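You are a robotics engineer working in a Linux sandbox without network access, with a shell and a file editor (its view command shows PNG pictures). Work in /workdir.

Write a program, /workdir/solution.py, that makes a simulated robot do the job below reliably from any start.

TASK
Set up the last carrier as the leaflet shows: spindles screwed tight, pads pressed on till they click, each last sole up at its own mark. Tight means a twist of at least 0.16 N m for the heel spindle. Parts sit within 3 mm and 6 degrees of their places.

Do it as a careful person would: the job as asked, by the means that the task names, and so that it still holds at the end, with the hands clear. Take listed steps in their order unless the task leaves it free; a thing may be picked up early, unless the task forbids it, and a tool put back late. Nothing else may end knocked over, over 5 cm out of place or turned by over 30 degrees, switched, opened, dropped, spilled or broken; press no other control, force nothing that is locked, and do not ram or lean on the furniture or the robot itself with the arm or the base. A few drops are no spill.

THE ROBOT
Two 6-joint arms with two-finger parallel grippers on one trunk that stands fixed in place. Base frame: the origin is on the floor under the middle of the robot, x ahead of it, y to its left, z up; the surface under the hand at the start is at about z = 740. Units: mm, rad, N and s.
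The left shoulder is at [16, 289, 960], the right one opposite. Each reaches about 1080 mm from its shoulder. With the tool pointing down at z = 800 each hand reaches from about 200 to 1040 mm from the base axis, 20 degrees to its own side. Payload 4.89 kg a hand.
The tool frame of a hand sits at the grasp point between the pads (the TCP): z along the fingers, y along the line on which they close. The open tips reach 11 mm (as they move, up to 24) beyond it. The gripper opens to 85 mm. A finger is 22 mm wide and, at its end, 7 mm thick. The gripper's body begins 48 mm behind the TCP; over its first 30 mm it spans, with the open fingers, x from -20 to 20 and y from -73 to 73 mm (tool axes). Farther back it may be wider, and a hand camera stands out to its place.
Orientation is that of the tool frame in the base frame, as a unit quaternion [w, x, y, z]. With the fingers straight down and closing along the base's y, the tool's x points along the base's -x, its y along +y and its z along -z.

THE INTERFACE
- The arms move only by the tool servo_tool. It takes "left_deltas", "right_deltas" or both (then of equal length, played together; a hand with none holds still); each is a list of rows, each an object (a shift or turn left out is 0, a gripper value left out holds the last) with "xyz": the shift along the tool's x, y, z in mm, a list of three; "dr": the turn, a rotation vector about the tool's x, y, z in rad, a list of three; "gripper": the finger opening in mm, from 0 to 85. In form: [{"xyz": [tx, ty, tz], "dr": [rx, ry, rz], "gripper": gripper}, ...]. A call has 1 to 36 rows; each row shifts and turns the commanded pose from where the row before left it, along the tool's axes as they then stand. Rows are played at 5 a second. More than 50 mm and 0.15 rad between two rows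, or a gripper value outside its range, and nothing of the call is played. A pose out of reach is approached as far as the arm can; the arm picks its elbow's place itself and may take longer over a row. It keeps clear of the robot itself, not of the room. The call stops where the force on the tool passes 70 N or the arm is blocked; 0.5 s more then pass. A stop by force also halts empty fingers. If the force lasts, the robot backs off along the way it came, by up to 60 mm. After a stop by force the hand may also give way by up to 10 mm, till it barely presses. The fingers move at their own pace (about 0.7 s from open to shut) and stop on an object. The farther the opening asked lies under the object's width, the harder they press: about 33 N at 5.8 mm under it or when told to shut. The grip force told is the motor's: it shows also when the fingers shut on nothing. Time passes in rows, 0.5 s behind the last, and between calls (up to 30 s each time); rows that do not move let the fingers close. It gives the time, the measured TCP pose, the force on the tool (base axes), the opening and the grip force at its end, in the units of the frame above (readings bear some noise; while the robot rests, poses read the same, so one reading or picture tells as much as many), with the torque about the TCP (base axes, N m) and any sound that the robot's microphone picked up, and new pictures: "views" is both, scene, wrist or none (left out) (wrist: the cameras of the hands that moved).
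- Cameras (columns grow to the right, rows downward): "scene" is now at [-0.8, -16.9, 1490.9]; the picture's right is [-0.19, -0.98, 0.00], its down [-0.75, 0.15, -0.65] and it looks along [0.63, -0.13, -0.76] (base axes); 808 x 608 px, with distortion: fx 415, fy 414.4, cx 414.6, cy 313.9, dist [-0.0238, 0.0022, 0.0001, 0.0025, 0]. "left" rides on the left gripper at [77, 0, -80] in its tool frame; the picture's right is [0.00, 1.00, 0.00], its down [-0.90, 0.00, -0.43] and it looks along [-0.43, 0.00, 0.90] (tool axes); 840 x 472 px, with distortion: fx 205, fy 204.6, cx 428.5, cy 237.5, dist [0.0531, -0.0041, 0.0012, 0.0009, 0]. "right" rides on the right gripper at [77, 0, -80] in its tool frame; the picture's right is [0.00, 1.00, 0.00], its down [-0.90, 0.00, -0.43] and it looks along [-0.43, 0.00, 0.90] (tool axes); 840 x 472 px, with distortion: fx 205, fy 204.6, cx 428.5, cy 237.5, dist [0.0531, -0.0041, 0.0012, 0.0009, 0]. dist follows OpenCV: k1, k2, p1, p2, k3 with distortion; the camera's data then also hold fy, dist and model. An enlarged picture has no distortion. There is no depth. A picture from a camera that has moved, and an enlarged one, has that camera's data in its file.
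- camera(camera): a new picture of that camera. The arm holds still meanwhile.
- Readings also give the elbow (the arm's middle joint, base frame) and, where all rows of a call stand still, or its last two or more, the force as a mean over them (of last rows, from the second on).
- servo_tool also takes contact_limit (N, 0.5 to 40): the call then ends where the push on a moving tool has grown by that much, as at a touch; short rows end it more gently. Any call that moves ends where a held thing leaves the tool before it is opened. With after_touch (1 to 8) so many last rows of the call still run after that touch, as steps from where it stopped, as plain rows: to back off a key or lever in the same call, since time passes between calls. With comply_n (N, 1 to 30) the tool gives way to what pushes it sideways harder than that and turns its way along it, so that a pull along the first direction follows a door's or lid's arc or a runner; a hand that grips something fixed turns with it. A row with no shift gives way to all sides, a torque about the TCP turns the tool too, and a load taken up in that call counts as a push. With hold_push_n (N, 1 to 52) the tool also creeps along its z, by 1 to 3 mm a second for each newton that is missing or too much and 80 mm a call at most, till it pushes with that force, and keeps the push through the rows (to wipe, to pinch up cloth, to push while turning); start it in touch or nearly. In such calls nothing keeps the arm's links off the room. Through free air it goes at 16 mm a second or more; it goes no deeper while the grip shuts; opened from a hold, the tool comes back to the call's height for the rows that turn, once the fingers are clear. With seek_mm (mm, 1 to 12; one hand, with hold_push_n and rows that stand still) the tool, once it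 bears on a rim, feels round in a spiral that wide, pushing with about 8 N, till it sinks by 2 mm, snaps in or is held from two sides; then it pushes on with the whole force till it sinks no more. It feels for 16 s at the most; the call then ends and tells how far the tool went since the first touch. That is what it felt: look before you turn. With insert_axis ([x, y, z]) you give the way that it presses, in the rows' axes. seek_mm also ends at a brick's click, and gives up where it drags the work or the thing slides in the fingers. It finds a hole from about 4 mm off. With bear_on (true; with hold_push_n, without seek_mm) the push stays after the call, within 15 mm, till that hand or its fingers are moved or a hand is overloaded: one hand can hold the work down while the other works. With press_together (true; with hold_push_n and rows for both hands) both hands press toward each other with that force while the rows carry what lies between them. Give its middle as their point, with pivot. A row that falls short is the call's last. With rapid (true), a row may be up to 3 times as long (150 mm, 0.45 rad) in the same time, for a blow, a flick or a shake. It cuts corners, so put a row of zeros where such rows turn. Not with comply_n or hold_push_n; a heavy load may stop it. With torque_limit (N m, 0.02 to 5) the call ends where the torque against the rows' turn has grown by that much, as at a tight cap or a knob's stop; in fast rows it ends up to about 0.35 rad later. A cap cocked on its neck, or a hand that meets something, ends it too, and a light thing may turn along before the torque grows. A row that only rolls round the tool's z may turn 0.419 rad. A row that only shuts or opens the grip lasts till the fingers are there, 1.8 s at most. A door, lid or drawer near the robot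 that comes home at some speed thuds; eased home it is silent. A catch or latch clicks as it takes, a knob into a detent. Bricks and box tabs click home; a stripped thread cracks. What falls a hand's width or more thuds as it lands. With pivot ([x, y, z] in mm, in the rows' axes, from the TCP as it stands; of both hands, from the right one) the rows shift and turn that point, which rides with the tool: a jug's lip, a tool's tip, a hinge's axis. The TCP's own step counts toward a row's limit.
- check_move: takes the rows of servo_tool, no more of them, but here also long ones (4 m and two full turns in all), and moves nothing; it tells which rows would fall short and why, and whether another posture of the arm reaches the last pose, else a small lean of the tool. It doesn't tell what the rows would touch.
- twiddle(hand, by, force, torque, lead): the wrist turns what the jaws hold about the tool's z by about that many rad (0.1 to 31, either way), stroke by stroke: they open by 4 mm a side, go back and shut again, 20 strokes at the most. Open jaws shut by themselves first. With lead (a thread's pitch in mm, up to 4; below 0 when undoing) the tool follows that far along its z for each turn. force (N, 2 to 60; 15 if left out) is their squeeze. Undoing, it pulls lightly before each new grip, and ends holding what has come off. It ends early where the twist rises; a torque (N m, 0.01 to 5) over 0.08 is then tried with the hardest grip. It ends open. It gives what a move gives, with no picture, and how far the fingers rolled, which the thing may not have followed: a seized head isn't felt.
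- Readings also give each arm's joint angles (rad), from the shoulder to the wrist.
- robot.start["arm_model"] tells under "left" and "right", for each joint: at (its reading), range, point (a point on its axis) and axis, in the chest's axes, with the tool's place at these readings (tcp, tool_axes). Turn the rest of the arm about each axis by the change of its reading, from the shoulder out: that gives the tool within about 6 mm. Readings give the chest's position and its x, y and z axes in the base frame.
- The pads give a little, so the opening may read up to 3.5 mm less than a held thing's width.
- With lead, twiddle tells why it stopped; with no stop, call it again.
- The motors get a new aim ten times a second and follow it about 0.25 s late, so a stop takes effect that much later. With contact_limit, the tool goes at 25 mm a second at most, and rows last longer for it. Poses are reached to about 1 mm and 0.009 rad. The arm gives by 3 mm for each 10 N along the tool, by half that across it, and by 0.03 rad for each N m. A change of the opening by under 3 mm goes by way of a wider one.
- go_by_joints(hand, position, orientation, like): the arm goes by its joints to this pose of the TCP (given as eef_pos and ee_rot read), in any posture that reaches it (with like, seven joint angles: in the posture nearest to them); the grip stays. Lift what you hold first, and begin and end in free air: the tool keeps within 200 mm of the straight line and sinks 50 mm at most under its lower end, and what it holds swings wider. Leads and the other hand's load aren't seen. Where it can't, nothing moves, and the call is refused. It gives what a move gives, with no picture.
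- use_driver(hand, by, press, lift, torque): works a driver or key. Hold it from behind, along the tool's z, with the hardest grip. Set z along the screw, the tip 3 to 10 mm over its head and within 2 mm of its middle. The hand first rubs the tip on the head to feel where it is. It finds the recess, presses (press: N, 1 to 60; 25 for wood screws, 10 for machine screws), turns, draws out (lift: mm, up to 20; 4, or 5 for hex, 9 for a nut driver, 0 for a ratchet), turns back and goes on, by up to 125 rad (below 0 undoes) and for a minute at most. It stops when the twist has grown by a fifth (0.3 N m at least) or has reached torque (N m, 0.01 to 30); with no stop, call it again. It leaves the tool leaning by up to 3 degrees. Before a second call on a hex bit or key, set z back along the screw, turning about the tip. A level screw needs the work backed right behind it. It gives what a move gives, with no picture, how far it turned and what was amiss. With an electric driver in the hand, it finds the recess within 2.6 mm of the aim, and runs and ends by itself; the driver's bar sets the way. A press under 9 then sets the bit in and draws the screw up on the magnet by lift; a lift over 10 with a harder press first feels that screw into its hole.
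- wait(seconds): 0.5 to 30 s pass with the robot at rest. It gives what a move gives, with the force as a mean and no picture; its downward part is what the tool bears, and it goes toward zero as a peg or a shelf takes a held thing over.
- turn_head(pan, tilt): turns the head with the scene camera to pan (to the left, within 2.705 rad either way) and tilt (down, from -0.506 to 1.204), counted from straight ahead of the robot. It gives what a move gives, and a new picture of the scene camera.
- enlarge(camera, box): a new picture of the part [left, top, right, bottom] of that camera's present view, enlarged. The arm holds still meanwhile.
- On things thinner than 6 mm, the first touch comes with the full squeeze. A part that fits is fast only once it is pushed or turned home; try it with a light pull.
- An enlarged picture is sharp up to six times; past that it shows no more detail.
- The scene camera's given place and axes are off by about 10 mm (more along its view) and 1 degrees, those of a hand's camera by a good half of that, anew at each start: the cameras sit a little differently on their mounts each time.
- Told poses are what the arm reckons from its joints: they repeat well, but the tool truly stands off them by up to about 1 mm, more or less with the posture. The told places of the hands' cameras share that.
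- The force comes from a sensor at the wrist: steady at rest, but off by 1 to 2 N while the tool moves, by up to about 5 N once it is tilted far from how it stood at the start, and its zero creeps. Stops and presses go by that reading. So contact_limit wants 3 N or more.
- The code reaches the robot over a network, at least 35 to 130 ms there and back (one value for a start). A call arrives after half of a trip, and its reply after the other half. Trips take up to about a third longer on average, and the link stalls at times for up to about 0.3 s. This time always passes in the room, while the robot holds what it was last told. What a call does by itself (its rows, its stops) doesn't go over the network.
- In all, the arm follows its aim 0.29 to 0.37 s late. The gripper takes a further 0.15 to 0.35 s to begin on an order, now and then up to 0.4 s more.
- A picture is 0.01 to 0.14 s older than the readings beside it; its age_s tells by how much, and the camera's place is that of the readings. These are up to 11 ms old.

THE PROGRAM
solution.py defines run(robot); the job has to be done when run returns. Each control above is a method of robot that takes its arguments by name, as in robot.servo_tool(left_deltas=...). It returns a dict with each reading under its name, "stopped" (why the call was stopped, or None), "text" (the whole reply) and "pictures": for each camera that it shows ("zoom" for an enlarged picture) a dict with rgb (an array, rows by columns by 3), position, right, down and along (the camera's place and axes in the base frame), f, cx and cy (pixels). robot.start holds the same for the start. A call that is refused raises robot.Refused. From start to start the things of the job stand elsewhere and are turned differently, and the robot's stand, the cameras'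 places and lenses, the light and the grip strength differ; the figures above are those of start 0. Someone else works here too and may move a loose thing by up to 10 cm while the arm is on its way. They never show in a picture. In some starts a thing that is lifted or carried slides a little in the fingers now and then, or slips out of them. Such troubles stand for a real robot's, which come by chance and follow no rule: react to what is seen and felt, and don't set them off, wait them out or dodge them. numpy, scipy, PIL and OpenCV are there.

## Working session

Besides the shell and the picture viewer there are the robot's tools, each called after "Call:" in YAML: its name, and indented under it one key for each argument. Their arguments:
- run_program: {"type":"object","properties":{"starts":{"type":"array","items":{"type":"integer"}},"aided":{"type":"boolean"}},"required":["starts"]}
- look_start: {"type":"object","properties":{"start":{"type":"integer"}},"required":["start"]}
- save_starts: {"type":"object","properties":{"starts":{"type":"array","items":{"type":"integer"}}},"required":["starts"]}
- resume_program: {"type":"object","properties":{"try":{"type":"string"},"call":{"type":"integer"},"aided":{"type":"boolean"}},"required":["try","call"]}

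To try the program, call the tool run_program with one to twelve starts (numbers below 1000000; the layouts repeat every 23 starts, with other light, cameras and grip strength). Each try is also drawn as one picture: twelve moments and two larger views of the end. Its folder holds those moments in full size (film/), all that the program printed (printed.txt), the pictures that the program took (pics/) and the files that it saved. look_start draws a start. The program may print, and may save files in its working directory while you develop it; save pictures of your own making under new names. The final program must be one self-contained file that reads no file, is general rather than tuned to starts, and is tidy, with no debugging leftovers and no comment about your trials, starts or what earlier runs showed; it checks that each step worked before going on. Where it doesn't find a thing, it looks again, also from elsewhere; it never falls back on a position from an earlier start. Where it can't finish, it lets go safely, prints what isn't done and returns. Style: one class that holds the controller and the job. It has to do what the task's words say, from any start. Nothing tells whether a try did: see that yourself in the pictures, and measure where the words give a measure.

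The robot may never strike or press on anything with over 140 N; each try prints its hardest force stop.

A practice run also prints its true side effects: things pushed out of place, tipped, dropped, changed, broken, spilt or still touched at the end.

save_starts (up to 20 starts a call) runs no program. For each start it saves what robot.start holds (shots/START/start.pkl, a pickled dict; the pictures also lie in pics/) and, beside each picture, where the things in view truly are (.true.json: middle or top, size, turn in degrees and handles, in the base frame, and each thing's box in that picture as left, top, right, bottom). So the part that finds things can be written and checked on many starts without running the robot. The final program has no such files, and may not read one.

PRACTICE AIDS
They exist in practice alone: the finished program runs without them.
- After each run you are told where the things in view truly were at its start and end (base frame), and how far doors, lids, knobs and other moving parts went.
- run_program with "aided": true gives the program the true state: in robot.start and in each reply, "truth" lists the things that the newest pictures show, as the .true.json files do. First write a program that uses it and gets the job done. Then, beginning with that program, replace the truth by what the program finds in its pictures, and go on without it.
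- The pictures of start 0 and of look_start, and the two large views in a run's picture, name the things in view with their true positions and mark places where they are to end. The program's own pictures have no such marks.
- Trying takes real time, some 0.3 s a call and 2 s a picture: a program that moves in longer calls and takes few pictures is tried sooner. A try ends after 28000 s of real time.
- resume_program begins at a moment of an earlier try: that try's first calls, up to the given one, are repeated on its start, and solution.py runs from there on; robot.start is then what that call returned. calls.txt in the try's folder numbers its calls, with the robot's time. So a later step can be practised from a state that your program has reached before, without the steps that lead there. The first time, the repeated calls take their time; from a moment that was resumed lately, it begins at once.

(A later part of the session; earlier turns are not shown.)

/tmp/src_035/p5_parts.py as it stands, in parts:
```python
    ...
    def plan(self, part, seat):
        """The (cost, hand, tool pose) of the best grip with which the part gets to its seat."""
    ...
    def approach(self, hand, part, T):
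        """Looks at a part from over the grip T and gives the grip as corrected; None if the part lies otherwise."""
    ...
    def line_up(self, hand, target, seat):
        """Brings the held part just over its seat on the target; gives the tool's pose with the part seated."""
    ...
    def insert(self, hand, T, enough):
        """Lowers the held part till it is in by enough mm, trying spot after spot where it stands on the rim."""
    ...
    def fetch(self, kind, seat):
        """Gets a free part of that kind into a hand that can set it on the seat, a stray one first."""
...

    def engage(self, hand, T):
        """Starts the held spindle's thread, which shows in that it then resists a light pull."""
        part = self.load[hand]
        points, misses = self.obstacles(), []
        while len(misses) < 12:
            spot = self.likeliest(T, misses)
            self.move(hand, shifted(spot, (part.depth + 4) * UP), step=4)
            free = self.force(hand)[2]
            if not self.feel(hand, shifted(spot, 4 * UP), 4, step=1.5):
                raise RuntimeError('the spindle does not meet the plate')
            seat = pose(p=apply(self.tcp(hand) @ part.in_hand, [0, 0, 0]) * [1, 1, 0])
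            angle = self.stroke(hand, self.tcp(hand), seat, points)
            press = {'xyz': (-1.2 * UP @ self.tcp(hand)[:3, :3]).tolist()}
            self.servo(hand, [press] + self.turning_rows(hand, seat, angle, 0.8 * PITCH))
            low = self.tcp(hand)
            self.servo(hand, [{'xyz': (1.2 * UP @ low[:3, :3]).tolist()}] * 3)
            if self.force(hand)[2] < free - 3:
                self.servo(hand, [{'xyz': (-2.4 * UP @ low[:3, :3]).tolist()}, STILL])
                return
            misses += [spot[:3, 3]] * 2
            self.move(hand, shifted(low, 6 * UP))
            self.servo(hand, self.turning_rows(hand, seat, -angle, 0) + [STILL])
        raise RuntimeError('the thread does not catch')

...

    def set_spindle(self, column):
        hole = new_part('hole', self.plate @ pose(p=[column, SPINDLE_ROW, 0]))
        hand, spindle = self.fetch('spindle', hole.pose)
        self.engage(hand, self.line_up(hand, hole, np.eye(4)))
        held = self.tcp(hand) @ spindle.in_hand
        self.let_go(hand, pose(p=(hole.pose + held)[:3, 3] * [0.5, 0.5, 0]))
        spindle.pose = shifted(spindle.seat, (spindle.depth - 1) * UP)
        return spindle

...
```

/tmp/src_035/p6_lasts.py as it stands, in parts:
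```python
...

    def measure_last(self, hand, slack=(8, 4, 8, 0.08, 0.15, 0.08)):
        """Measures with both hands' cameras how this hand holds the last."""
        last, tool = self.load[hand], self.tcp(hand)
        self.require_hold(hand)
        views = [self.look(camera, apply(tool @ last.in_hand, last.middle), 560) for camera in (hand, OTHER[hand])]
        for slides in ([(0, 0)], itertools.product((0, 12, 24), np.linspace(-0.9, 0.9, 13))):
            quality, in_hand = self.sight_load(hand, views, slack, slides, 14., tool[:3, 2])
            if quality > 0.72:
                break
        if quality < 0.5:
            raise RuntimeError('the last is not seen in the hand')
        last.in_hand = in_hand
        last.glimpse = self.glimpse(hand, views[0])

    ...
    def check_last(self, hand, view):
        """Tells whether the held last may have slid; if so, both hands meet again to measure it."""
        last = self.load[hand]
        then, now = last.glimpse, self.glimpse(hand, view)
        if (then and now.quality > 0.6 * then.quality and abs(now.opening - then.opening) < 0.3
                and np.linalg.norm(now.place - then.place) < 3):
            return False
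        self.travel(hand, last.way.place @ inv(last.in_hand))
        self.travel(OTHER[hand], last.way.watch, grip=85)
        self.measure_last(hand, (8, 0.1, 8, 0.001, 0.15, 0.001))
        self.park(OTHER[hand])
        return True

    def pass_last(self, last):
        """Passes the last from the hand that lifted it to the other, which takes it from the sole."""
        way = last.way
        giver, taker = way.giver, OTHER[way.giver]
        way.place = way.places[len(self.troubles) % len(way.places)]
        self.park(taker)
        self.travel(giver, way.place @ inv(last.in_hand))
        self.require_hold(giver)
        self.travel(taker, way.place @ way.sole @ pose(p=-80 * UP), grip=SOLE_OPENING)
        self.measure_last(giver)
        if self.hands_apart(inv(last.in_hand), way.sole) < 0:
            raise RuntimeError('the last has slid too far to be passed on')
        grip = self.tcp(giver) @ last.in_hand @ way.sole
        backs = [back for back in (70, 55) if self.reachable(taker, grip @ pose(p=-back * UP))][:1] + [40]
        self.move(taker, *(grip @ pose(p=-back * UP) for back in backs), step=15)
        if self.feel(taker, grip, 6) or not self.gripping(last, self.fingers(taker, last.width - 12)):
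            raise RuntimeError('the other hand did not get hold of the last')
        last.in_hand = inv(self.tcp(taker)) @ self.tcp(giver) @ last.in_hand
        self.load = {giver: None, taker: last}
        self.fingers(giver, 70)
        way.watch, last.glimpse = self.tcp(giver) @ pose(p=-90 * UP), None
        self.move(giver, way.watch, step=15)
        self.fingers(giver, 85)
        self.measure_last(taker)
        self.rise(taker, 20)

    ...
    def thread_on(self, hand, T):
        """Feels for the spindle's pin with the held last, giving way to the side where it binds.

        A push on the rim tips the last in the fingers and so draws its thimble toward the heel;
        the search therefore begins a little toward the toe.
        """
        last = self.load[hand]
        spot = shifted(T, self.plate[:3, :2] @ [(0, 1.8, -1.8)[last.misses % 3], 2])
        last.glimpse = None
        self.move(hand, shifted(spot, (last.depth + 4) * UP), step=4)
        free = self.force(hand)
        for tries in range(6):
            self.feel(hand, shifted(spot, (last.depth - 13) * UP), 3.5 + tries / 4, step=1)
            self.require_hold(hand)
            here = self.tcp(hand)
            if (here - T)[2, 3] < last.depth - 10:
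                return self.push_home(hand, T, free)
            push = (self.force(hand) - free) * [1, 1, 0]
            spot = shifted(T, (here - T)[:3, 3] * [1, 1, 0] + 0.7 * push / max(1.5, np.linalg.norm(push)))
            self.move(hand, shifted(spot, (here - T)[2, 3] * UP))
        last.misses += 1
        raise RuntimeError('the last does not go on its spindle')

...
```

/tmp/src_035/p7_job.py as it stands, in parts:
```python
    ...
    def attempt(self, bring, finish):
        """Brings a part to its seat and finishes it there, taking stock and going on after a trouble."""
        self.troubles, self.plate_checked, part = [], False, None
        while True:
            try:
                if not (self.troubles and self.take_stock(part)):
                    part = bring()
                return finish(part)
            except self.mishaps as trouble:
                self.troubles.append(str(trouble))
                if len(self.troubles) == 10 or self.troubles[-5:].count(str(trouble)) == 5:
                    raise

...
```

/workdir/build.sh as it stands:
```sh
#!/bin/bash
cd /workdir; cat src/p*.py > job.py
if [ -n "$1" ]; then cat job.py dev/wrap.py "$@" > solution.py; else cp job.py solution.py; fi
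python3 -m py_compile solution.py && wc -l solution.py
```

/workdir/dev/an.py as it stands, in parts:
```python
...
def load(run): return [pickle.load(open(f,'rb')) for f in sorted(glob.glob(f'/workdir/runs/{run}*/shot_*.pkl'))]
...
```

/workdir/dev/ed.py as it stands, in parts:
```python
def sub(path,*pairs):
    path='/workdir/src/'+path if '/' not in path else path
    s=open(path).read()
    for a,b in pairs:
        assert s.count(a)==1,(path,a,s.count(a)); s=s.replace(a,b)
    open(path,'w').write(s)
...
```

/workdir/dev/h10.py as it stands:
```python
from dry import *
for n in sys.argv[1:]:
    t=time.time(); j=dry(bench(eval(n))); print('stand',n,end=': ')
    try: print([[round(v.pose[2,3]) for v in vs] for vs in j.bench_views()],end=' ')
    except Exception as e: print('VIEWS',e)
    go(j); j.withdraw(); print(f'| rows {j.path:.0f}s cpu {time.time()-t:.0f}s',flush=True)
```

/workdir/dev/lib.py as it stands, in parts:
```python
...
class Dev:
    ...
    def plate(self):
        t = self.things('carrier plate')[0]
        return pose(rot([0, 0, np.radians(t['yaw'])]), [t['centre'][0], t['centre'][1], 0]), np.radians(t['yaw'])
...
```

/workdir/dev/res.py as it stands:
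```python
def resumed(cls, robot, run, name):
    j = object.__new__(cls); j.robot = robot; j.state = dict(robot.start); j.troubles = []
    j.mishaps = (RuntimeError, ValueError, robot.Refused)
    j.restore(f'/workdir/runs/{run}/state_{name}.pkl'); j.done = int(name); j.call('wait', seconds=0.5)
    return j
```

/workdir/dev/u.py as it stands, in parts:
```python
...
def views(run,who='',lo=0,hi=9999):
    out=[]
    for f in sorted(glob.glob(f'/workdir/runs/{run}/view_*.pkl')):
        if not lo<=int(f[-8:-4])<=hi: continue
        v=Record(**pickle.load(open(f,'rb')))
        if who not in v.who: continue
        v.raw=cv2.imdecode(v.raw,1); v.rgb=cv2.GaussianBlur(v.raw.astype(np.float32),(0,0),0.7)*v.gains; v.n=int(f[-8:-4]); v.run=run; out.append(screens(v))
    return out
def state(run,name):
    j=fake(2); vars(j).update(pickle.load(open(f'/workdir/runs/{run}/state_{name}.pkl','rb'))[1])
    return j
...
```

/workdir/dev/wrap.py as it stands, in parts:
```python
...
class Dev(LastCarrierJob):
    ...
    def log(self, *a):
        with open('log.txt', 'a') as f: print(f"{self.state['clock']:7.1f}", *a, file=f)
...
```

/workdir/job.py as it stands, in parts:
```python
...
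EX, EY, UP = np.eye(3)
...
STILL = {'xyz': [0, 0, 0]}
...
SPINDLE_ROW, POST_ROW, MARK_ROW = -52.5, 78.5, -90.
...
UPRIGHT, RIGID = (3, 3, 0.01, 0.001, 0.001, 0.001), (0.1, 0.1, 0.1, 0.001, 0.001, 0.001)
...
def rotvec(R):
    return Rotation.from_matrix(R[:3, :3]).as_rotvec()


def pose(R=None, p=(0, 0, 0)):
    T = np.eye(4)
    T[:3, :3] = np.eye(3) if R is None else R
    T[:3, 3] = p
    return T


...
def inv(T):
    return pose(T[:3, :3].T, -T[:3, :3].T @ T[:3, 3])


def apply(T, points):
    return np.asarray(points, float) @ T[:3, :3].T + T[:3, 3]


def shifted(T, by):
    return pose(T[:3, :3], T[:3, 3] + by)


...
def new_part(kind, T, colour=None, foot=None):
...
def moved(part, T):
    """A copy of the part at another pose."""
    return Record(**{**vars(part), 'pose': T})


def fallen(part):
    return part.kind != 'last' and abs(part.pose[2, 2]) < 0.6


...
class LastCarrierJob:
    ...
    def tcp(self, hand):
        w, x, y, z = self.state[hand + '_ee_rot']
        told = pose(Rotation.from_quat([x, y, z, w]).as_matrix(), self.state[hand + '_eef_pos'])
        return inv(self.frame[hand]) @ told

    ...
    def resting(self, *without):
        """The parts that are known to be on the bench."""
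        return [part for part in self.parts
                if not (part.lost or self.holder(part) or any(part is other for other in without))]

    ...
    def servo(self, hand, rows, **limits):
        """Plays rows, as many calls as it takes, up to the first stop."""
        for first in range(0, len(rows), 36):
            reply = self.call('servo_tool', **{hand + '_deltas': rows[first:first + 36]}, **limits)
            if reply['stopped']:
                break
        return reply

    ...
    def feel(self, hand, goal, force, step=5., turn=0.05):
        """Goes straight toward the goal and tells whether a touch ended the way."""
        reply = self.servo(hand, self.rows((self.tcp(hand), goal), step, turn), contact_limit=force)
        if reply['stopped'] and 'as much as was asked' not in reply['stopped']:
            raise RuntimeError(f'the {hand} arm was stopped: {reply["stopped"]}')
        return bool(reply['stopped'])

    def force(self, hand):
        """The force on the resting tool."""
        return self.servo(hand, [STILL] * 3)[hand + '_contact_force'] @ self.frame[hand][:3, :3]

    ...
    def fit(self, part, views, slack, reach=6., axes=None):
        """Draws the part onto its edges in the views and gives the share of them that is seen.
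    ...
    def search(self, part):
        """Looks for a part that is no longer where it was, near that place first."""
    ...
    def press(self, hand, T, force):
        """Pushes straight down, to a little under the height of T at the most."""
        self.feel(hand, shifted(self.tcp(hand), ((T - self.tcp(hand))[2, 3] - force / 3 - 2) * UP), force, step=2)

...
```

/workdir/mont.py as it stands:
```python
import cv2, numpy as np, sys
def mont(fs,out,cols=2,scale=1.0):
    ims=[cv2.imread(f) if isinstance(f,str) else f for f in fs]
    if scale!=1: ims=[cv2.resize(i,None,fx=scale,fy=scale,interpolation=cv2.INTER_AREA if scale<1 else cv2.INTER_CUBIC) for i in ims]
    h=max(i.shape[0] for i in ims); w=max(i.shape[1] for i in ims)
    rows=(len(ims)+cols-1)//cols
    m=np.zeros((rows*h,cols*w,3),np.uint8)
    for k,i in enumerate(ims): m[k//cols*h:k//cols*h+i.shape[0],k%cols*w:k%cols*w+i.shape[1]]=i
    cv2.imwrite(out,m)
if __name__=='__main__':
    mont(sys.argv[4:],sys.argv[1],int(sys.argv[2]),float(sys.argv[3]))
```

```bash
cd /workdir/dev && cat > h11.py <<'E'
from u import *
import os
for run in sys.argv[1:]:
    fits=pickle.load(open(f'/workdir/runs/{run}/fits.pkl','rb')); j=state(run,'0')
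    vs=views(run,'measure_last')
    for a,b in zip(vs[::2],vs[1::2]):
        f=[f for f in fits if f[0]==a.n and f[1]=='sight']
        f=max(f[:-1],key=lambda f:f[6]) if len(f)>1 else f[0]
        part=new_part('last',f[5],f[3],f[4])
        q0=j.fit(moved(part,part.pose),[a,b],RIGID,1.5)
        out=[]
        for slack in ([8,4,8,0.08,0.15,0.08],[8,4,8,0.15,0.15,0.15]):
            p=moved(part,f[5]); q=j.fit(p,[a,b],slack,14); q=j.fit(p,[a,b],slack,5)
            d=inv(f[5])@p.pose
            out.append(f"{q:.2f} thimble {apply(d,part.thimble)-part.thimble} rot {rotvec(d)}")
        print(run,a.n,a.who.split('/')[0],f'{f[6]:.2f}',' | '.join(out))
E
python3 h11.py 035_start37 035_start31 035_start18 035_start19 035_start20
```

```text
035_start37 560 pass_last 0.85 0.80 thimble [0.07 0.38 0.01] rot [-0.  0.  0.] | 0.80 thimble [0.07 0.38 0.01] rot [-0.  0.  0.]
035_start37 568 pass_last 0.84 0.84 thimble [-0.2   0.33 -0.04] rot [-0.  0. -0.] | 0.84 thimble [-0.2   0.33 -0.04] rot [-0.  0. -0.]
035_start37 584 check_last 0.56 0.75 thimble [-1.67 -1.14 -0.13] rot [ 0.05 -0.01 -0.04] | 0.75 thimble [-1.68 -1.14 -0.13] rot [ 0.05 -0.01 -0.04]
035_start37 599 check_last 0.55 0.73 thimble [-1.63 -0.15 -0.19] rot [ 0.04 -0.02 -0.05] | 0.73 thimble [-1.64 -0.16 -0.19] rot [ 0.04 -0.02 -0.05]
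035_start37 614 check_last 0.55 0.74 thimble [-1.84 -0.42 -0.16] rot [ 0.05 -0.02 -0.05] | 0.74 thimble [-1.83 -0.44 -0.16] rot [ 0.05 -0.02 -0.05]
035_start37 629 check_last 0.57 0.75 thimble [-1.95 -0.42 -0.16] rot [ 0.04 -0.02 -0.05] | 0.75 thimble [-1.94 -0.44 -0.16] rot [ 0.04 -0.02 -0.05]
035_start37 645 check_last 0.58 0.74 thimble [-1.88  0.02 -0.24] rot [ 0.04 -0.01 -0.05] | 0.74 thimble [-1.88  0.   -0.24] rot [ 0.04 -0.01 -0.05]
035_start37 660 check_last 0.57 0.76 thimble [-1.76 -0.34 -0.21] rot [ 0.04 -0.02 -0.05] | 0.76 thimble [-1.77 -0.34 -0.21] rot [ 0.04 -0.02 -0.05]
035_start37 675 check_last 0.55 0.76 thimble [-1.38 -1.08 -0.09] rot [ 0.05 -0.01 -0.05] | 0.76 thimble [-1.39 -1.09 -0.09] rot [ 0.05 -0.01 -0.05]
035_start37 690 check_last 0.57 0.81 thimble [-1.72 -1.71 -0.18] rot [ 0.06 -0.02 -0.05] | 0.81 thimble [-1.72 -1.72 -0.18] rot [ 0.06 -0.02 -0.05]
035_start37 760 pass_last 0.67 0.61 thimble [-0.51  0.27 -0.61] rot [-0.   -0.01  0.  ] | 0.61 thimble [-0.51  0.27 -0.61] rot [-0.   -0.01  0.  ]
035_start37 768 pass_last 0.69 0.66 thimble [ 0.45 -0.05 -0.02] rot [-0.    0.   -0.01] | 0.66 thimble [ 0.45 -0.05 -0.02] rot [-0.    0.   -0.01]
035_start37 811 check_last 0.69 0.66 thimble [ 0.07  0.15 -0.21] rot [ 0.    0.   -0.01] | 0.66 thimble [ 0.07  0.15 -0.21] rot [ 0.    0.   -0.01]
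035_start37 856 pass_last 0.81 0.79 thimble [0.09 0.18 0.07] rot [-0.  0.  0.] | 0.79 thimble [0.09 0.18 0.07] rot [-0.  0.  0.]
035_start37 864 pass_last 0.81 0.78 thimble [-0.   -0.02  0.06] rot [ 0. -0.  0.] | 0.78 thimble [ 0.   -0.02  0.06] rot [ 0. -0.  0.]
035_start37 931 pass_last 0.86 0.87 thimble [-0.01 -0.05  0.  ] rot [ 0. -0.  0.] | 0.87 thimble [-0.01 -0.05  0.  ] rot [ 0. -0.  0.]
035_start37 939 pass_last 0.83 0.82 thimble [-0.02 -0.06 -0.01] rot [ 0. -0.  0.] | 0.82 thimble [-0.02 -0.06 -0.01] rot [ 0. -0.  0.]
035_start37 1015 pass_last 0.84 0.83 thimble [-0.06 -0.12 -0.03] rot [0. 0. 0.] | 0.83 thimble [-0.06 -0.12 -0.03] rot [0. 0. 0.]
035_start37 1023 pass_last 0.87 0.86 thimble [ 0.05 -0.05  0.02] rot [ 0.  0. -0.] | 0.86 thimble [ 0.06 -0.05  0.02] rot [ 0.  0. -0.]
035_start37 1039 check_last 0.52 0.72 thimble [-1.31  1.57 -0.26] rot [-0.06 -0.02  0.04] | 0.72 thimble [-1.3   1.6  -0.26] rot [-0.06 -0.02  0.04]
035_start37 1081 check_last 0.61 0.80 thimble [-1.73  1.28 -0.23] rot [-0.06 -0.02  0.05] | 0.80 thimble [-1.73  1.32 -0.24] rot [-0.06 -0.02  0.05]
035_start37 1123 check_last 0.46 0.61 thimble [-0.98 -2.29  0.12] rot [-0.02 -0.01  0.05] | 0.61 thimble [-1.   -2.22  0.11] rot [-0.02 -0.01  0.05]
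035_start37 1182 pass_last 0.79 0.79 thimble [-0.07  0.28 -0.06] rot [-0. -0. -0.] | 0.79 thimble [-0.07  0.28 -0.06] rot [-0. -0. -0.]
035_start37 1190 pass_last 0.78 0.78 thimble [0.01 0.35 0.03] rot [-0.  0. -0.] | 0.78 thimble [0.01 0.35 0.03] rot [-0.  0. -0.]
035_start37 1233 check_last 0.82 0.83 thimble [-0.2  -0.02  0.01] rot [-0.   -0.    0.01] | 0.83 thimble [-0.2  -0.02  0.01] rot [-0.   -0.    0.01]
035_start37 1275 check_last 0.83 0.86 thimble [-0.03  0.47  0.06] rot [-0.01  0.    0.  ] | 0.86 thimble [-0.03  0.47  0.06] rot [-0.01  0.    0.  ]
035_start37 1290 check_last 0.85 0.86 thimble [ 0.13 -0.52  0.18] rot [ 0.01  0.   -0.  ] | 0.86 thimble [ 0.13 -0.53  0.18] rot [ 0.01  0.   -0.  ]
035_start31 508 pass_last 0.86 0.82 thimble [ 0.08 -0.12  0.  ] rot [0. 0. 0.] | 0.82 thimble [ 0.08 -0.12  0.  ] rot [0. 0. 0.]
035_start31 516 pass_last 0.87 0.86 thimble [-0.07 -0.09  0.  ] rot [ 0. -0.  0.] | 0.86 thimble [-0.07 -0.1   0.  ] rot [ 0. -0.  0.]
035_start31 559 pass_last 0.82 0.80 thimble [ 0.17 -0.09  0.01] rot [0. 0. 0.] | 0.80 thimble [ 0.17 -0.09  0.01] rot [0. 0. 0.]
035_start31 567 pass_last 0.89 0.86 thimble [0.18 0.16 0.11] rot [-0.  0. -0.] | 0.86 thimble [0.18 0.16 0.11] rot [-0.  0. -0.]
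035_start31 614 pass_last 0.84 0.86 thimble [ 0.16 -0.2  -0.01] rot [0. 0. 0.] | 0.86 thimble [ 0.16 -0.2  -0.01] rot [0. 0. 0.]
035_start31 622 pass_last 0.90 0.89 thimble [ 0.01 -0.11  0.03] rot [ 0. -0.  0.] | 0.89 thimble [ 0.01 -0.11  0.03] rot [ 0. -0.  0.]
035_start31 687 check_last 0.63 0.94 thimble [-1.56  2.53 -0.58] rot [-0.06 -0.02  0.03] | 0.94 thimble [-1.55  2.53 -0.58] rot [-0.06 -0.02  0.03]
035_start31 729 check_last 0.58 0.77 thimble [-1.69  2.39 -0.32] rot [-0.06 -0.02  0.03] | 0.77 thimble [-1.69  2.39 -0.32] rot [-0.06 -0.02  0.03]
035_start31 800 pass_last 0.83 0.80 thimble [-0.1   0.11 -0.09] rot [-0. -0. -0.] | 0.80 thimble [-0.1   0.11 -0.09] rot [-0. -0. -0.]
035_start31 808 pass_last 0.87 0.89 thimble [0.08 0.36 0.04] rot [-0.  0. -0.] | 0.89 thimble [0.08 0.36 0.04] rot [-0.  0. -0.]
035_start31 851 check_last 0.82 0.83 thimble [-0.34 -0.21 -0.06] rot [-0. -0.  0.] | 0.83 thimble [-0.34 -0.21 -0.07] rot [-0. -0.  0.]
035_start31 923 pass_last 0.80 0.80 thimble [-0.17 -0.05 -0.02] rot [ 0. -0.  0.] | 0.80 thimble [-0.17 -0.05 -0.02] rot [ 0. -0.  0.]
035_start31 931 pass_last 0.89 0.88 thimble [ 0.06 -0.07  0.04] rot [0. 0. 0.] | 0.88 thimble [ 0.06 -0.07  0.04] rot [0. 0. 0.]
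035_start31 947 check_last 0.83 0.85 thimble [ 0.08 -0.62  0.03] rot [0.01 0.   0.  ] | 0.85 thimble [ 0.08 -0.62  0.03] rot [0.01 0.   0.  ]
035_start18 546 pass_last 0.78 0.75 thimble [ 0.53 -0.56 -0.06] rot [0.   0.   0.01] | 0.75 thimble [ 0.53 -0.56 -0.06] rot [0.   0.   0.01]
035_start18 554 pass_last 0.70 0.72 thimble [ 0.24 -0.99 -0.03] rot [ 0.01 -0.    0.01] | 0.72 thimble [ 0.25 -1.   -0.04] rot [ 0.01 -0.    0.01]
035_start18 597 pass_last 0.79 0.76 thimble [ 0.26 -0.19 -0.07] rot [ 0. -0.  0.] | 0.76 thimble [ 0.26 -0.18 -0.07] rot [ 0. -0.  0.]
035_start18 605 pass_last 0.75 0.72 thimble [ 0.01 -0.07 -0.39] rot [-0.01 -0.01 -0.01] | 0.72 thimble [ 0.01 -0.07 -0.39] rot [-0.01 -0.01 -0.01]
035_start18 652 pass_last 0.86 0.83 thimble [ 0.06 -0.05  0.03] rot [ 0.  0. -0.] | 0.83 thimble [ 0.06 -0.05  0.03] rot [ 0.  0. -0.]
035_start18 660 pass_last 0.84 0.86 thimble [ 0.04 -0.08  0.09] rot [ 0.  0. -0.] | 0.86 thimble [ 0.04 -0.08  0.09] rot [ 0.  0. -0.]
035_start18 727 pass_last 0.73 0.72 thimble [-0.15 -0.09 -0.02] rot [ 0. -0.  0.] | 0.72 thimble [-0.15 -0.09 -0.02] rot [ 0. -0.  0.]
035_start18 735 pass_last 0.72 0.74 thimble [ 0.07 -0.06 -0.02] rot [ 0.  0. -0.] | 0.74 thimble [ 0.07 -0.06 -0.03] rot [ 0.  0. -0.]
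035_start19 557 pass_last 0.85 0.82 thimble [-0.01 -0.19 -0.06] rot [ 0. -0.  0.] | 0.82 thimble [-0.01 -0.19 -0.06] rot [ 0. -0.  0.]
035_start19 565 pass_last 0.86 0.85 thimble [ 0.02 -0.28 -0.02] rot [0. 0. 0.] | 0.85 thimble [ 0.02 -0.22  0.01] rot [0. 0. 0.]
035_start19 617 pass_last 0.85 0.84 thimble [ 0.09 -0.02  0.07] rot [0. 0. 0.] | 0.84 thimble [ 0.09 -0.02  0.07] rot [0. 0. 0.]
035_start19 625 pass_last 0.93 0.91 thimble [0.2  0.12 0.04] rot [-0.  0.  0.] | 0.91 thimble [0.19 0.11 0.04] rot [-0.  0.  0.]
035_start19 686 pass_last 0.83 0.82 thimble [ 0.01  0.09 -0.04] rot [-0. -0. -0.] | 0.82 thimble [ 0.    0.09 -0.04] rot [-0. -0. -0.]
035_start19 694 pass_last 0.93 0.94 thimble [-0.02  0.07  0.03] rot [-0. -0.  0.] | 0.94 thimble [-0.02  0.08  0.03] rot [-0. -0.  0.]
035_start19 771 pass_last 0.76 0.71 thimble [0.09 0.02 0.02] rot [-0. -0. -0.] | 0.71 thimble [0.09 0.02 0.02] rot [-0. -0. -0.]
035_start19 779 pass_last 0.81 0.81 thimble [ 0.   -0.14  0.06] rot [0. 0. 0.] | 0.81 thimble [ 0.01 -0.14  0.07] rot [0. 0. 0.]
035_start20 533 pass_last 0.85 0.84 thimble [ 0.06 -0.11 -0.03] rot [0. 0. 0.] | 0.84 thimble [ 0.06 -0.11 -0.03] rot [0. 0. 0.]
035_start20 541 pass_last 0.83 0.82 thimble [ 0.04 -0.39 -0.  ] rot [ 0. -0.  0.] | 0.82 thimble [ 0.04 -0.38 -0.  ] rot [ 0. -0.  0.]
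035_start20 584 pass_last 0.87 0.84 thimble [0.02 0.08 0.01] rot [-0. -0.  0.] | 0.84 thimble [0.02 0.07 0.01] rot [-0. -0.  0.]
035_start20 592 pass_last 0.86 0.84 thimble [0.08 0.2  0.07] rot [-0.  0. -0.] | 0.84 thimble [0.08 0.2  0.07] rot [-0.  0. -0.]
035_start20 653 pass_last 0.83 0.82 thimble [ 0.32 -0.06  0.08] rot [ 0.  0. -0.] | 0.82 thimble [ 0.33 -0.07  0.08] rot [ 0.  0. -0.]
035_start20 661 pass_last 0.84 0.87 thimble [0.02 0.08 0.06] rot [-0.  0.  0.] | 0.87 thimble [0.02 0.09 0.06] rot [-0.  0.  0.]
035_start20 747 pass_last 0.77 0.75 thimble [-0.1   0.02  0.01] rot [ 0. -0.  0.] | 0.75 thimble [-0.1   0.02  0.01] rot [ 0. -0.  0.]
035_start20 755 pass_last 0.76 0.77 thimble [-0.02  0.07  0.03] rot [-0.  0.  0.] | 0.77 thimble [-0.02  0.07  0.03] rot [-0.  0.  0.]
```

```bash
cd /workdir && cat > dev/thr.py <<'E'
import re,glob,sys
import numpy as np
np.set_printoptions(precision=1,suppress=True)
def P(l):
    m=re.search(r'\[([^\]]*)\] F \[([^\]]*)\]',l)
    return np.array([float(x) for x in m.group(1).split()])
for f in sorted(glob.glob('runs/03[15]_*/log.txt')):
    L=list(open(f)); q=None
    for i,l in enumerate(L):
        if 'sight measure_last' in l: q=l.split()[4]; it=re.search(r'in tool \[([^\]]*)\]',l).group(1).split()
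        if 'thread_on/move' in l and 'line_up/feel' in L[i-1]:
            s=P(l); k=i+1; feels=[]; press=[]
            while 'TROUBLE' not in L[k] and 'let_go' not in L[k]:
                if 'thread_on/feel' in L[k]: feels.append(P(L[k]))
                if 'press/feel' in L[k]: press.append(P(L[k]))
                k+=1
            ok='let_go' in L[k]
            print(f.split('/')[1][4:],l.split()[1],l.split()[3],'q',q,'y',it[1],'OK ' if ok else 'BAD',len(feels),len(press),'first',feels[0]-s,'lastfeel',feels[-1]-s,'end',press[-1]-s if press else '')
E
python3 dev/thr.py
```

```text
start12 549 l q 0.86 y 1.22 OK  2 2 first [-0.6 -0.9 -8.9] lastfeel [ -1.5  -0.8 -17.5] end [ -1.1  -2.2 -45.6]
start12 606 l q 0.93 y 1.12 OK  2 1 first [-0.2  0.5 -8.6] lastfeel [ -1.6   0.8 -17.4] end [ -1.3   0.3 -45. ]
start12 691 l q 0.88 y -0.59 OK  1 1 first [ -0.3  -0.6 -16.1] lastfeel [ -0.3  -0.6 -16.1] end [ -0.4  -1.3 -44.4]
start12 786 l q 0.86 y -0.97 OK  1 1 first [  0.2   0.1 -17.1] lastfeel [  0.2   0.1 -17.1] end [  0.3  -0.4 -45.9]
start13 522 l q 0.84 y 0.34 OK  4 3 first [-0.3  0.  -9.7] lastfeel [  1.    2.2 -17. ] end [  1.1  -1.5 -46.3]
start13 588 l q 0.83 y 0.8 OK  2 3 first [-0.4  0.8 -7.6] lastfeel [ -0.5   1.2 -16.5] end [ -0.4  -2.  -46.7]
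start13 666 l q 0.91 y 1.35 OK  2 2 first [ 0.6  0.9 -8. ] lastfeel [  0.3   0.9 -16.8] end [  0.1  -1.6 -46.9]
start13 759 l q 0.62 y -0.73 OK  1 8 first [  0.    0.9 -17.6] lastfeel [  0.    0.9 -17.6] end [  0.5  -0.2 -43.6]
start16 578 l q 0.84 y 1.74 OK  4 2 first [ 0.2 -0.5 -6.4] lastfeel [ -2.5   1.6 -17.2] end [ -2.5  -1.2 -46.8]
start16 641 l q 0.84 y 1.67 BAD 6 0 first [-0.2  0.9 -7.4] lastfeel [  0.9   3.5 -11.8] end 
start16 683 l q 0.80 y 1.66 BAD 6 0 first [ 0.3 -0.1 -6.1] lastfeel [  0.9   1.4 -10.3] end 
start16 725 l q 0.80 y 1.64 OK  2 1 first [ -1.    0.  -10.4] lastfeel [ -1.4   0.2 -17.3] end [ -1.6  -0.1 -46.8]
start16 823 l q 0.70 y -1.48 OK  1 2 first [  0.4   0.6 -16.9] lastfeel [  0.4   0.6 -16.9] end [  0.7  -1.  -45.1]
start16 908 l q 0.81 y -1.08 OK  1 2 first [  0.2  -0.1 -18.9] lastfeel [  0.2  -0.1 -18.9] end [  0.3  -1.2 -46.9]
start17 579 l q 0.94 y 1.58 OK  3 2 first [-0.1  0.4 -7. ] lastfeel [ -1.1   0.2 -17.1] end [ -0.8  -2.6 -45.4]
start17 639 l q 0.92 y 1.05 OK  2 1 first [ -0.5  -0.9 -13.8] lastfeel [ -1.1  -1.2 -16.7] end [ -0.7  -2.3 -46. ]
start17 711 l q 0.93 y 0.22 OK  1 1 first [  0.4   0.3 -18.4] lastfeel [  0.4   0.3 -18.4] end [  0.3  -0.7 -45.6]
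start17 793 l q 0.85 y -0.03 OK  1 1 first [  0.1  -1.1 -18.3] lastfeel [  0.1  -1.1 -18.3] end [  0.2  -1.1 -46.1]
start18 568 l q 0.70 y 1.71 OK  1 1 first [ -0.2   0.8 -18.4] lastfeel [ -0.2   0.8 -18.4] end [ -0.2   0.5 -47.8]
start18 619 l q 0.75 y 0.77 OK  1 1 first [  0.1   0.4 -16.5] lastfeel [  0.1   0.4 -16.5] end [  0.8   0.5 -47.7]
start18 674 r q 0.84 y -0.52 OK  1 2 first [  0.2   1.3 -16.9] lastfeel [  0.2   1.3 -16.9] end [  0.4  -1.  -46.3]
start18 749 l q 0.72 y -0.76 OK  2 2 first [ 0.5  0.8 -9.5] lastfeel [  0.9   0.5 -16.6] end [  1.3  -1.1 -47.4]
start19 579 l q 0.86 y 0.65 OK  3 2 first [-0.1  1.3 -8.1] lastfeel [ -0.9   1.7 -16.7] end [ -0.7  -1.  -45.4]
start19 639 l q 0.93 y 0.47 OK  1 1 first [ -2.1   0.3 -18. ] lastfeel [ -2.1   0.3 -18. ] end [ -2.1   0.  -46.2]
start19 708 l q 0.93 y -1.28 OK  1 2 first [ -0.8   0.3 -17.1] lastfeel [ -0.8   0.3 -17.1] end [ -0.8  -2.2 -45.4]
start19 793 l q 0.81 y -0.83 OK  2 2 first [-0.4  0.6 -7.9] lastfeel [ -0.8   0.5 -17.9] end [ -0.5  -1.5 -46.5]
start20 555 l q 0.83 y 0.36 OK  1 1 first [  1.2   0.6 -17.2] lastfeel [  1.2   0.6 -17.2] end [  0.9   0.4 -44.3]
start20 606 l q 0.86 y 0.4 OK  1 1 first [ -0.1  -0.9 -16.2] lastfeel [ -0.1  -0.9 -16.2] end [  0.1  -0.6 -46.1]
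start20 675 l q 0.84 y -0.23 OK  3 3 first [-0.3  0.5 -7. ] lastfeel [  0.2   1.7 -18. ] end [ -0.1  -2.6 -45.9]
start20 769 l q 0.76 y 0.08 OK  1 2 first [ -1.4   0.8 -16.6] lastfeel [ -1.4   0.8 -16.6] end [ -1.4  -1.6 -46.2]
start21 541 r q 0.64 y -0.48 OK  1 1 first [  0.5   0.  -16.1] lastfeel [  0.5   0.  -16.1] end [ -0.   -0.6 -46.6]
start21 595 l q 0.78 y -0.14 OK  1 1 first [  0.1   0.7 -18.2] lastfeel [  0.1   0.7 -18.2] end [  0.    0.2 -45.8]
start21 664 l q 0.93 y 1.58 OK  3 2 first [-0.5  0.9 -7.2] lastfeel [  1.    1.  -17.5] end [  0.8  -1.2 -46.4]
start21 742 l q 0.86 y -1.08 OK  1 2 first [  0.5   0.4 -16.6] lastfeel [  0.5   0.4 -16.6] end [  1.1  -1.1 -44.9]
start22 608 l q 0.89 y -0.12 OK  1 1 first [ -0.4   0.1 -16.5] lastfeel [ -0.4   0.1 -16.5] end [ -0.9  -0.1 -45. ]
start22 659 l q 0.83 y -0.34 OK  1 1 first [ -0.3   0.5 -16.3] lastfeel [ -0.3   0.5 -16.3] end [ -0.2   0.6 -46.1]
start22 728 l q 0.87 y 0.32 OK  2 2 first [ 0.4  0.6 -7.2] lastfeel [  0.4  -0.2 -16.9] end [  0.2  -1.8 -46.4]
start22 816 l q 0.82 y 0.48 OK  1 1 first [  0.2  -0.6 -16.9] lastfeel [  0.2  -0.6 -16.9] end [  0.8  -1.6 -45.6]
start31 530 l q 0.87 y 0.57 OK  1 1 first [  0.2  -0.9 -17. ] lastfeel [  0.2  -0.9 -17. ] end [  0.   -0.7 -46.1]
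start31 581 l q 0.89 y 0.15 OK  1 1 first [  0.2   0.9 -18.5] lastfeel [  0.2   0.9 -18.5] end [ -0.4   0.2 -47.6]
start31 636 r q 0.90 y -0.45 BAD 5 9 first [-0.1 -0.5 -6.4] lastfeel [ -1.9   2.2 -15.9] end [ -1.5  -0.9 -34.7]
start31 700 r q 0.63 y -0.45 BAD 6 0 first [ 0.2  0.5 -6.2] lastfeel [-0.8  1.8 -9.9] end 
start31 742 r q 0.58 y -0.48 BAD 6 0 first [ 0.2 -0.5 -5.9] lastfeel [ 0.4 -1.8 -8.4] end 
start31 822 l q 0.87 y -0.68 BAD 6 0 first [-0.2  0.5 -5.9] lastfeel [-1.1  2.5 -9.8] end 
start31 864 l q 0.82 y -0.68 OK  4 2 first [ 0.8  0.3 -8.8] lastfeel [  1.8   0.8 -16.3] end [  1.8  -1.3 -45.9]
start31 960 l q 0.83 y -0.33 OK  1 1 first [  0.8   0.5 -16.9] lastfeel [  0.8   0.5 -16.9] end [  0.6  -0.2 -44.8]
start37 704 l q 0.57 y 0.86 BAD 6 0 first [ 0.6  1.1 -6.4] lastfeel [ 0.1  2.6 -9.7] end 
start37 782 l q 0.69 y 2.11 BAD 6 0 first [ 0.  -0.5 -6. ] lastfeel [  1.5  -1.4 -10.9] end 
start37 824 l q 0.69 y 2.1 OK  2 1 first [ 0.1  0.4 -8.3] lastfeel [ -0.9   0.6 -16.9] end [ -0.6  -0.3 -45.2]
start37 878 l q 0.81 y 0.34 OK  1 3 first [  1.    0.4 -18.1] lastfeel [  1.    0.4 -18.1] end [  0.5  -3.3 -47.3]
start37 953 l q 0.83 y 0.9 OK  5 2 first [-0.9  0.7 -7.8] lastfeel [ -1.7   2.8 -17.2] end [ -1.7  -0.1 -46.2]
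start37 1052 l q 0.52 y -0.23 BAD 6 0 first [-0.3  0.9 -5.9] lastfeel [  0.1   1.4 -11.5] end 
start37 1094 l q 0.61 y -0.22 BAD 6 0 first [ 0.3  1.  -5.9] lastfeel [ -0.1   0.8 -10.5] end 
start37 1204 l q 0.78 y -1.84 BAD 6 0 first [-0.2  1.2 -7. ] lastfeel [ -0.6   3.6 -10.9] end 
start37 1246 l q 0.82 y -1.84 BAD 6 0 first [-0.5 -0.5 -8.2] lastfeel [  1.2   2.1 -12.5] end 
start37 1303 l q 0.85 y -1.83 OK  1 1 first [  0.5   0.5 -15.8] lastfeel [  0.5   0.5 -15.8] end [  0.8   0.1 -46.7]
start38 555 r q 0.71 y 0.01 OK  1 2 first [  0.3   0.1 -16.7] lastfeel [  0.3   0.1 -16.7] end [  0.7  -1.3 -45.7]
start38 611 l q 0.91 y -0.91 OK  1 2 first [  0.3   1.  -16.5] lastfeel [  0.3   1.  -16.5] end [  0.5  -1.3 -45.8]
start38 683 l q 0.92 y 0.3 OK  3 2 first [-0.4  0.8 -7.4] lastfeel [  0.4  -0.1 -17.7] end [  0.1  -2.7 -46.5]
start38 775 l q 0.91 y -0.61 OK  1 1 first [  0.4  -1.9 -16.3] lastfeel [  0.4  -1.9 -16.3] end [  1.4  -2.3 -46.1]
start51 574 l q 0.85 y 1.01 OK  4 2 first [ 0.4  0.2 -7.5] lastfeel [ -0.6   1.6 -16.5] end [ -0.4  -0.7 -45.8]
start51 637 l q 0.84 y 0.64 OK  1 1 first [ -0.3  -1.  -17. ] lastfeel [ -0.3  -1.  -17. ] end [  0.3  -0.8 -46.7]
start51 719 l q 0.80 y -1.03 OK  1 2 first [  0.2  -0.3 -17.2] lastfeel [  0.2  -0.3 -17.2] end [  0.   -2.4 -46.4]
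start51 833 l q 0.57 y -0.9 OK  1 3 first [ -0.5   1.3 -18.1] lastfeel [ -0.5   1.3 -18.1] end [  0.1  -2.  -46.9]
```

```bash
cd /workdir && cat > dev/thr2.py <<'E'
import re,glob,sys
import numpy as np
np.set_printoptions(precision=2,suppress=True)
def P(l):
    m=re.search(r'\[([^\]]*)\] F \[([^\]]*)\]',l)
    return np.array([float(x) for x in m.group(1).split()])
D=[]
for f in sorted(glob.glob('runs/03[15]_*/log.txt')+glob.glob('runs/027_*/log.txt')):
    L=list(open(f)); q=None; miss=0
    for i,l in enumerate(L):
        if 'SAVED' in l: miss=0
        if 'sight measure_last' in l: q=float(l.split()[4]); it=[float(x) for x in re.search(r'in tool \[([^\]]*)\]',l).group(1).split()]
        if 'thread_on/move' in l and 'line_up/feel' in L[i-1]:
            s=P(l); k=i+1; feels=[]; press=[]
            while 'TROUBLE' not in L[k] and 'let_go' not in L[k]:
                if 'thread_on/feel' in L[k]: feels.append(P(L[k]))
                if 'press/feel' in L[k]: press.append(P(L[k]))
                k+=1
            if 'let_go' in L[k] and press:
                col=min((-156,-52,52,156),key=lambda c:abs(c-s[0])); foot=1 if col in(-52,156) else -1
                D.append((it[1],foot,l.split()[3]=='l',press[-1][0]-s[0]+(0,1.8,-1.8)[miss%3],press[-1][0]-col,q))
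            elif not press: miss+=1
D=np.array(D,float); print(len(D))
for cols,name in (([0,1],'y,foot'),([1],'foot'),([0],'y'),([],'none')):
    for tgt in (3,4):
        A=np.c_[D[:,cols],np.ones(len(D))]; c=np.linalg.lstsq(A,D[:,tgt],rcond=None)[0]; print(name,tgt,c,np.std(D[:,tgt]-A@c))
E
python3 dev/thr2.py; grep -n "thimble" src/p0_head.py
```

```text
71
y,foot 3 [-0.54 -0.24  0.01] 0.9884741814087468
y,foot 4 [ 0.02 -0.46 -0.17] 0.8725031199222545
foot 3 [-0.56 -0.11] 1.0670904302647561
foot 4 [-0.45 -0.16] 0.8726899012595134
y 3 [-0.69  0.04] 1.0053510052412142
y 4 [-0.28 -0.1 ] 0.9434163420559274
none 3 [-0.12] 1.2042062266828184
none 4 [-0.17] 0.9799280566607457
74:# Sections of the larger right last, x from heel to toe and z from sole to thimble: x, z of sole
257:        part = Record(colour=colour, share=0.45, foot=foot, thimble=THIMBLE * size,
```

```bash
cd /workdir/dev && cat > thr3.py <<'E'
from u import *
D=[]
for f in sorted(glob.glob('/workdir/runs/03[15]_*/state_17.pkl')+glob.glob('/workdir/runs/027_*/state_17.pkl')):
    d=pickle.load(open(f,'rb'))[1]
    for p in d['parts']:
        if p.kind=='last' and p.placed and abs(inv(p.in_hand)[1,3])>1e-6:
            g=inv(p.in_hand); e=(inv(p.seat)@p.grip-g)[:3,3]; s=1 if p.foot=='R' else -1
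            D.append((g[1,3],s,g[1,2],g[1,0],e[1],e[0]))
D=np.array(D); print(len(D),D.std(0),D.mean(0), [D[D[:,1]==s].mean(0) for s in (1,-1)])
for cols in ([],[0],[1],[0,1],[0,1,2],[0,1,2,3]):
    A=np.c_[D[:,cols],np.ones(len(D))]; c=np.linalg.lstsq(A,D[:,4],rcond=None)[0]; r=D[:,4]-A@c; print(cols,c,r.std().round(2),np.sort(abs(r))[-4:])
E
python3 thr3.py
```

```text
64 [0.88 1.   0.01 0.01 0.93 0.96] [-0.14 -0.06  0.01  0.   -0.01  0.73] [array([ 0.58,  1.  ,  0.01,  0.  , -0.49,  0.98]), array([-0.78, -1.  ,  0.01,  0.  ,  0.41,  0.51])]
[] [-0.01] 0.93 [2.27 2.46 2.48 2.91]
[0] [-0.62 -0.1 ] 0.76 [1.63 2.   2.01 2.29]
[1] [-0.45 -0.04] 0.82 [1.99 2.01 2.01 2.49]
[0, 1] [-0.57 -0.06 -0.1 ] 0.76 [1.64 2.02 2.02 2.29]
[0, 1, 2] [-0.51 -0.1  -9.89 -0.03] 0.75 [1.61 1.89 2.02 2.03]
[0, 1, 2, 3] [ -0.56  -0.06 -12.06  12.67  -0.03] 0.74 [1.5  1.82 1.91 2.02]
```

```bash
cd /workdir && cat > /tmp/e.py <<'E'
import sys; sys.path.insert(0,'dev')
from ed import *
sub('src/p5_parts.py',
('''    def engage(self, hand, T):
        """Starts the held spindle's thread, which shows in that it then resists a light pull."""
''','''    def resists(self, hand, free):
        """Whether the held part resists a light pull, given the force with which it hung free."""
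        up = UP @ self.tcp(hand)[:3, :3]
        for rows, back in ((3, 2.4), (2, 4.8)):
            self.servo(hand, [{'xyz': (1.2 * up).tolist()}] * rows)
            if self.force(hand)[2] < free - 3:
                self.servo(hand, [{'xyz': (-back * up).tolist()}, STILL])
                return True
        return False

    def engage(self, hand, T):
        """Starts the held spindle's thread."""
'''),
('''            self.servo(hand, [{'xyz': (1.2 * UP @ low[:3, :3]).tolist()}] * 3)
            if self.force(hand)[2] < free - 3:
                self.servo(hand, [{'xyz': (-2.4 * UP @ low[:3, :3]).tolist()}, STILL])
                return
''','''            if self.resists(hand, free):
                return
'''),
('''    def set_spindle(self, column):
        hole = new_part('hole', self.plate @ pose(p=[column, SPINDLE_ROW, 0]))
        hand, spindle = self.fetch('spindle', hole.pose)
        self.engage(hand, self.line_up(hand, hole, np.eye(4)))
        held = self.tcp(hand) @ spindle.in_hand
''','''    def regain(self, spindle, hole):
        """Brings a hand round a spindle that was left standing in its hole, and gives that hand."""
        cost, hand, T = self.plan(spindle, hole.pose)
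        T = self.approach(hand, spindle, T) if cost < np.inf else None
        if T is None or self.feel(hand, T, 7):
            raise RuntimeError('the spindle in the hole cannot be reached')
        spindle.in_hand, self.load[hand] = inv(self.tcp(hand)) @ spindle.pose, spindle
        return hand

    def set_spindle(self, column):
        hole = new_part('hole', self.plate @ pose(p=[column, SPINDLE_ROW, 0]))
        spindle = next((part for part in self.resting() if part.kind == 'spindle' and not fallen(part)
                        and np.linalg.norm((part.pose - hole.pose)[:2, 3]) < 6), None)
        if spindle is not None:
            hand = self.regain(spindle, hole)
        else:
            hand, spindle = self.fetch('spindle', hole.pose)
            self.engage(hand, self.line_up(hand, hole, np.eye(4)))
        held = self.tcp(hand) @ spindle.in_hand
'''))
sub('src/p6_lasts.py',
('''    def measure_last(self, hand, slack=(8, 4, 8, 0.08, 0.15, 0.08)):
        """Measures with both hands' cameras how this hand holds the last."""
        last, tool = self.load[hand], self.tcp(hand)
''','''    def measure_last(self, hand):
        """Measures with both hands' cameras how this hand holds the last."""
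        last, tool, slack = self.load[hand], self.tcp(hand), [8, 4, 8, 0.08, 0.15, 0.08]
'''),
("self.measure_last(hand, (8, 0.1, 8, 0.001, 0.15, 0.001))","self.measure_last(hand)"),
("way.watch, last.glimpse = self.tcp(giver) @ pose(p=-90 * UP), None","way.watch, last.glimpse, last.misses = self.tcp(giver) @ pose(p=-90 * UP), None, 0"),
('''        the search therefore begins a little toward the toe.
        """
        last = self.load[hand]
        spot = shifted(T, self.plate[:3, :2] @ [(0, 1.8, -1.8)[last.misses % 3], 2])
''','''        the search therefore begins a little toward the toe. As the fingers centre the waist,
        only a share of what the cameras show of it being off their middle counts.
        """
        last = self.load[hand]
        aside = (0, 1.8, -1.8)[last.misses % 3] - 0.6 * inv(last.in_hand)[1, 3]
        spot = shifted(T, self.plate[:3, :2] @ [aside, 2])
'''))
sub('src/p7_job.py',("if len(self.troubles) == 10 or self.troubles[-5:].count(str(trouble)) == 5:","if len(self.troubles) == 14 or self.troubles[-7:].count(str(trouble)) == 7:"))
E
python3 /tmp/e.py && cat > dev/d9.py <<'E'
class Exp(Full):
    pass
def run(robot):
    j = resumed(Exp, robot, '035_start47', '2'); t = time.time(); Dev.count = 234
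    s = min((p for p in j.parts if p.kind == 'spindle'), key=lambda p: np.linalg.norm(p.pose[:2, 3] - [-380, -182]))
    s.source, s.pose, s.lost = s.pose, pose(p=[48.9, -69.4, 50]), True
    first = [1]
    steps = j.steps()
    def bring():
        if first:
            first.pop(); raise RuntimeError('slipped')
        return steps[2][1]()
    try:
        j.attempt(bring, steps[2][2]); j.attempt(*steps[3][1:])
    except Exception: print(traceback.format_exc()[-900:])
    print('clock', round(j.state['clock']), 'wall', round(time.time() - t))
E
./build.sh dev/d5.py dev/res.py dev/d9.py; sed -n 228,238p runs/035_start47/calls.txt | cut -c1-120
```

```text
2332 solution.py
228 466.5 s servo_tool
229 467.8 s servo_tool
230 468.3 s check_move
231 469.8 s servo_tool
232 471.0 s servo_tool
233 472.6 s servo_tool
234 476.5 s servo_tool
235 476.8 s check_move
236 478.9 s servo_tool
237 479.0 s enlarge
238 482.1 s check_move
```

Call:
resume_program:
  try: "035_start47"
  call: 234

```text
start 47: the program ran to its end; ended at 783 s after 154 calls; force stops 0; side effects: none; picture: runs/036_start47/film.png
truly, at the start (base frame, mm): carrier plate middle [797.0, -33.0, 763.0], turned -135.0 degrees; toe post middle [484.0, -88.0, 799.0], turned -135.0 degrees; left-foot yellow last middle [998.0, 162.0, 779.0], turned -53.0 degrees; toe post middle [441.0, -130.0, 799.0], turned -135.0 degrees; right-foot yellow last middle [509.0, -326.0, 779.0], turned -37.0 degrees; toe post middle [399.0, -173.0, 799.0], turned -135.0 degrees; left-foot blue last middle [1090.0, 254.0, 779.0], turned -53.0 degrees; toe post middle [356.0, -215.0, 799.0], turned -135.0 degrees; right-foot blue last middle [602.0, -234.0, 779.0], turned -37.0 degrees; lot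 tag middle [668.0, 96.0, 774.0], turned -135.0 degrees; heel spindle middle [979.0, 407.0, 800.0], turned -135.0 degrees; toe pad middle [810.0, 242.0, 757.0], turned 56.0 degrees; heel spindle middle [936.0, 365.0, 800.0], turned -135.0 degrees; toe pad middle [737.0, 106.0, 757.0], turned -18.0 degrees; heel spindle middle [894.0, 322.0, 800.0], turned -135.0 degrees; toe pad middle [633.0, 51.0, 757.0], turned 104.0 degrees
truly, at the end (base frame, mm): carrier plate middle [787.0, -22.0, 763.0], turned -138.0 degrees; toe post middle [484.0, -88.0, 799.0], turned -135.0 degrees; left-foot yellow last middle [998.0, 162.0, 779.0], turned -53.0 degrees; toe post middle [441.0, -130.0, 799.0], turned -135.0 degrees; right-foot yellow last middle [509.0, -326.0, 779.0], turned -37.0 degrees; toe post middle [399.0, -172.0, 799.0], turned -135.0 degrees; left-foot blue last middle [1089.0, 254.0, 779.0], turned -53.0 degrees; toe post middle [356.0, -215.0, 799.0], turned -135.0 degrees; right-foot blue last middle [601.0, -234.0, 779.0], turned -37.0 degrees; lot tag middle [668.0, 96.0, 774.0], turned -135.0 degrees; heel spindle middle [636.0, -87.0, 792.0], turned 130.0 degrees; toe pad middle [810.0, 243.0, 757.0], turned 56.0 degrees; heel spindle middle [714.0, -17.0, 792.0], turned -57.0 degrees; toe pad middle [737.0, 106.0, 757.0], turned -18.0 degrees; heel spindle middle [791.0, 52.0, 792.0], turned -103.0 degrees; toe pad middle [633.0, 52.0, 757.0], turned 104.0 degrees
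[step 3 call 234: slipped]
clock 783 wall 776
```

```bash
cd /workdir && ./build.sh && cp -r src /tmp/src_037 && (python3 -m pyflakes solution.py 2>&1 | head); awk 'length>120' solution.py | wc -l; grep -n "#" solution.py | grep -v -- "-----" | head -40; cd dev && timeout 400 python3 h10.py 1 2>&1 | tail -8
```

```text
2230 solution.py
python3.13: No module named pyflakes
2
24:# The right arm; the left one is its mirror image.
32:# The carrier.
46:# Colours as hue, its range and the least saturation.
49:# The small parts. profile: (radius, height) over the seat; share: the least part of its picture that
50:# has its colour; stub: radius and length under the seat; depth: how far it goes in; stored: the
51:# seat's height at the start; pinch: the height at which it is gripped, and how far beyond the TCP;
52:# rim: how far beside its opening it stands firm; push: the force that sets it in.
74:# Sections of the larger right last, x from heel to toe and z from sole to thimble: x, z of sole
75:# and crest, y of sole and crest, and the half widths at the shares of the height in LAST_LEVELS.
stand 1: [[372, 388, 386, 386, 386, 386], [372, 386, 386, 386, 388], [372, 372, 386, 388, 386], [322, 372, 386, 386]] l0.0>l0.0 l0.0>l0.0 l0.0>l0.0 l0.1>l0.1 l0.4>l0.4 r0.1>r0.1 r0.0>r0.0 r0.0>r0.0 l0.4>l0.4 r0.1>r0.1 r0.0>r0.0 l0.1>l0.1 l0.0>l0.0 r0.4>l0.1 r0.4>l0.1 l0.5>l0.5 r0.4>l0.1 l0.4>l0.4 r0.4>l0.1 | rows 826s cpu 116s
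```

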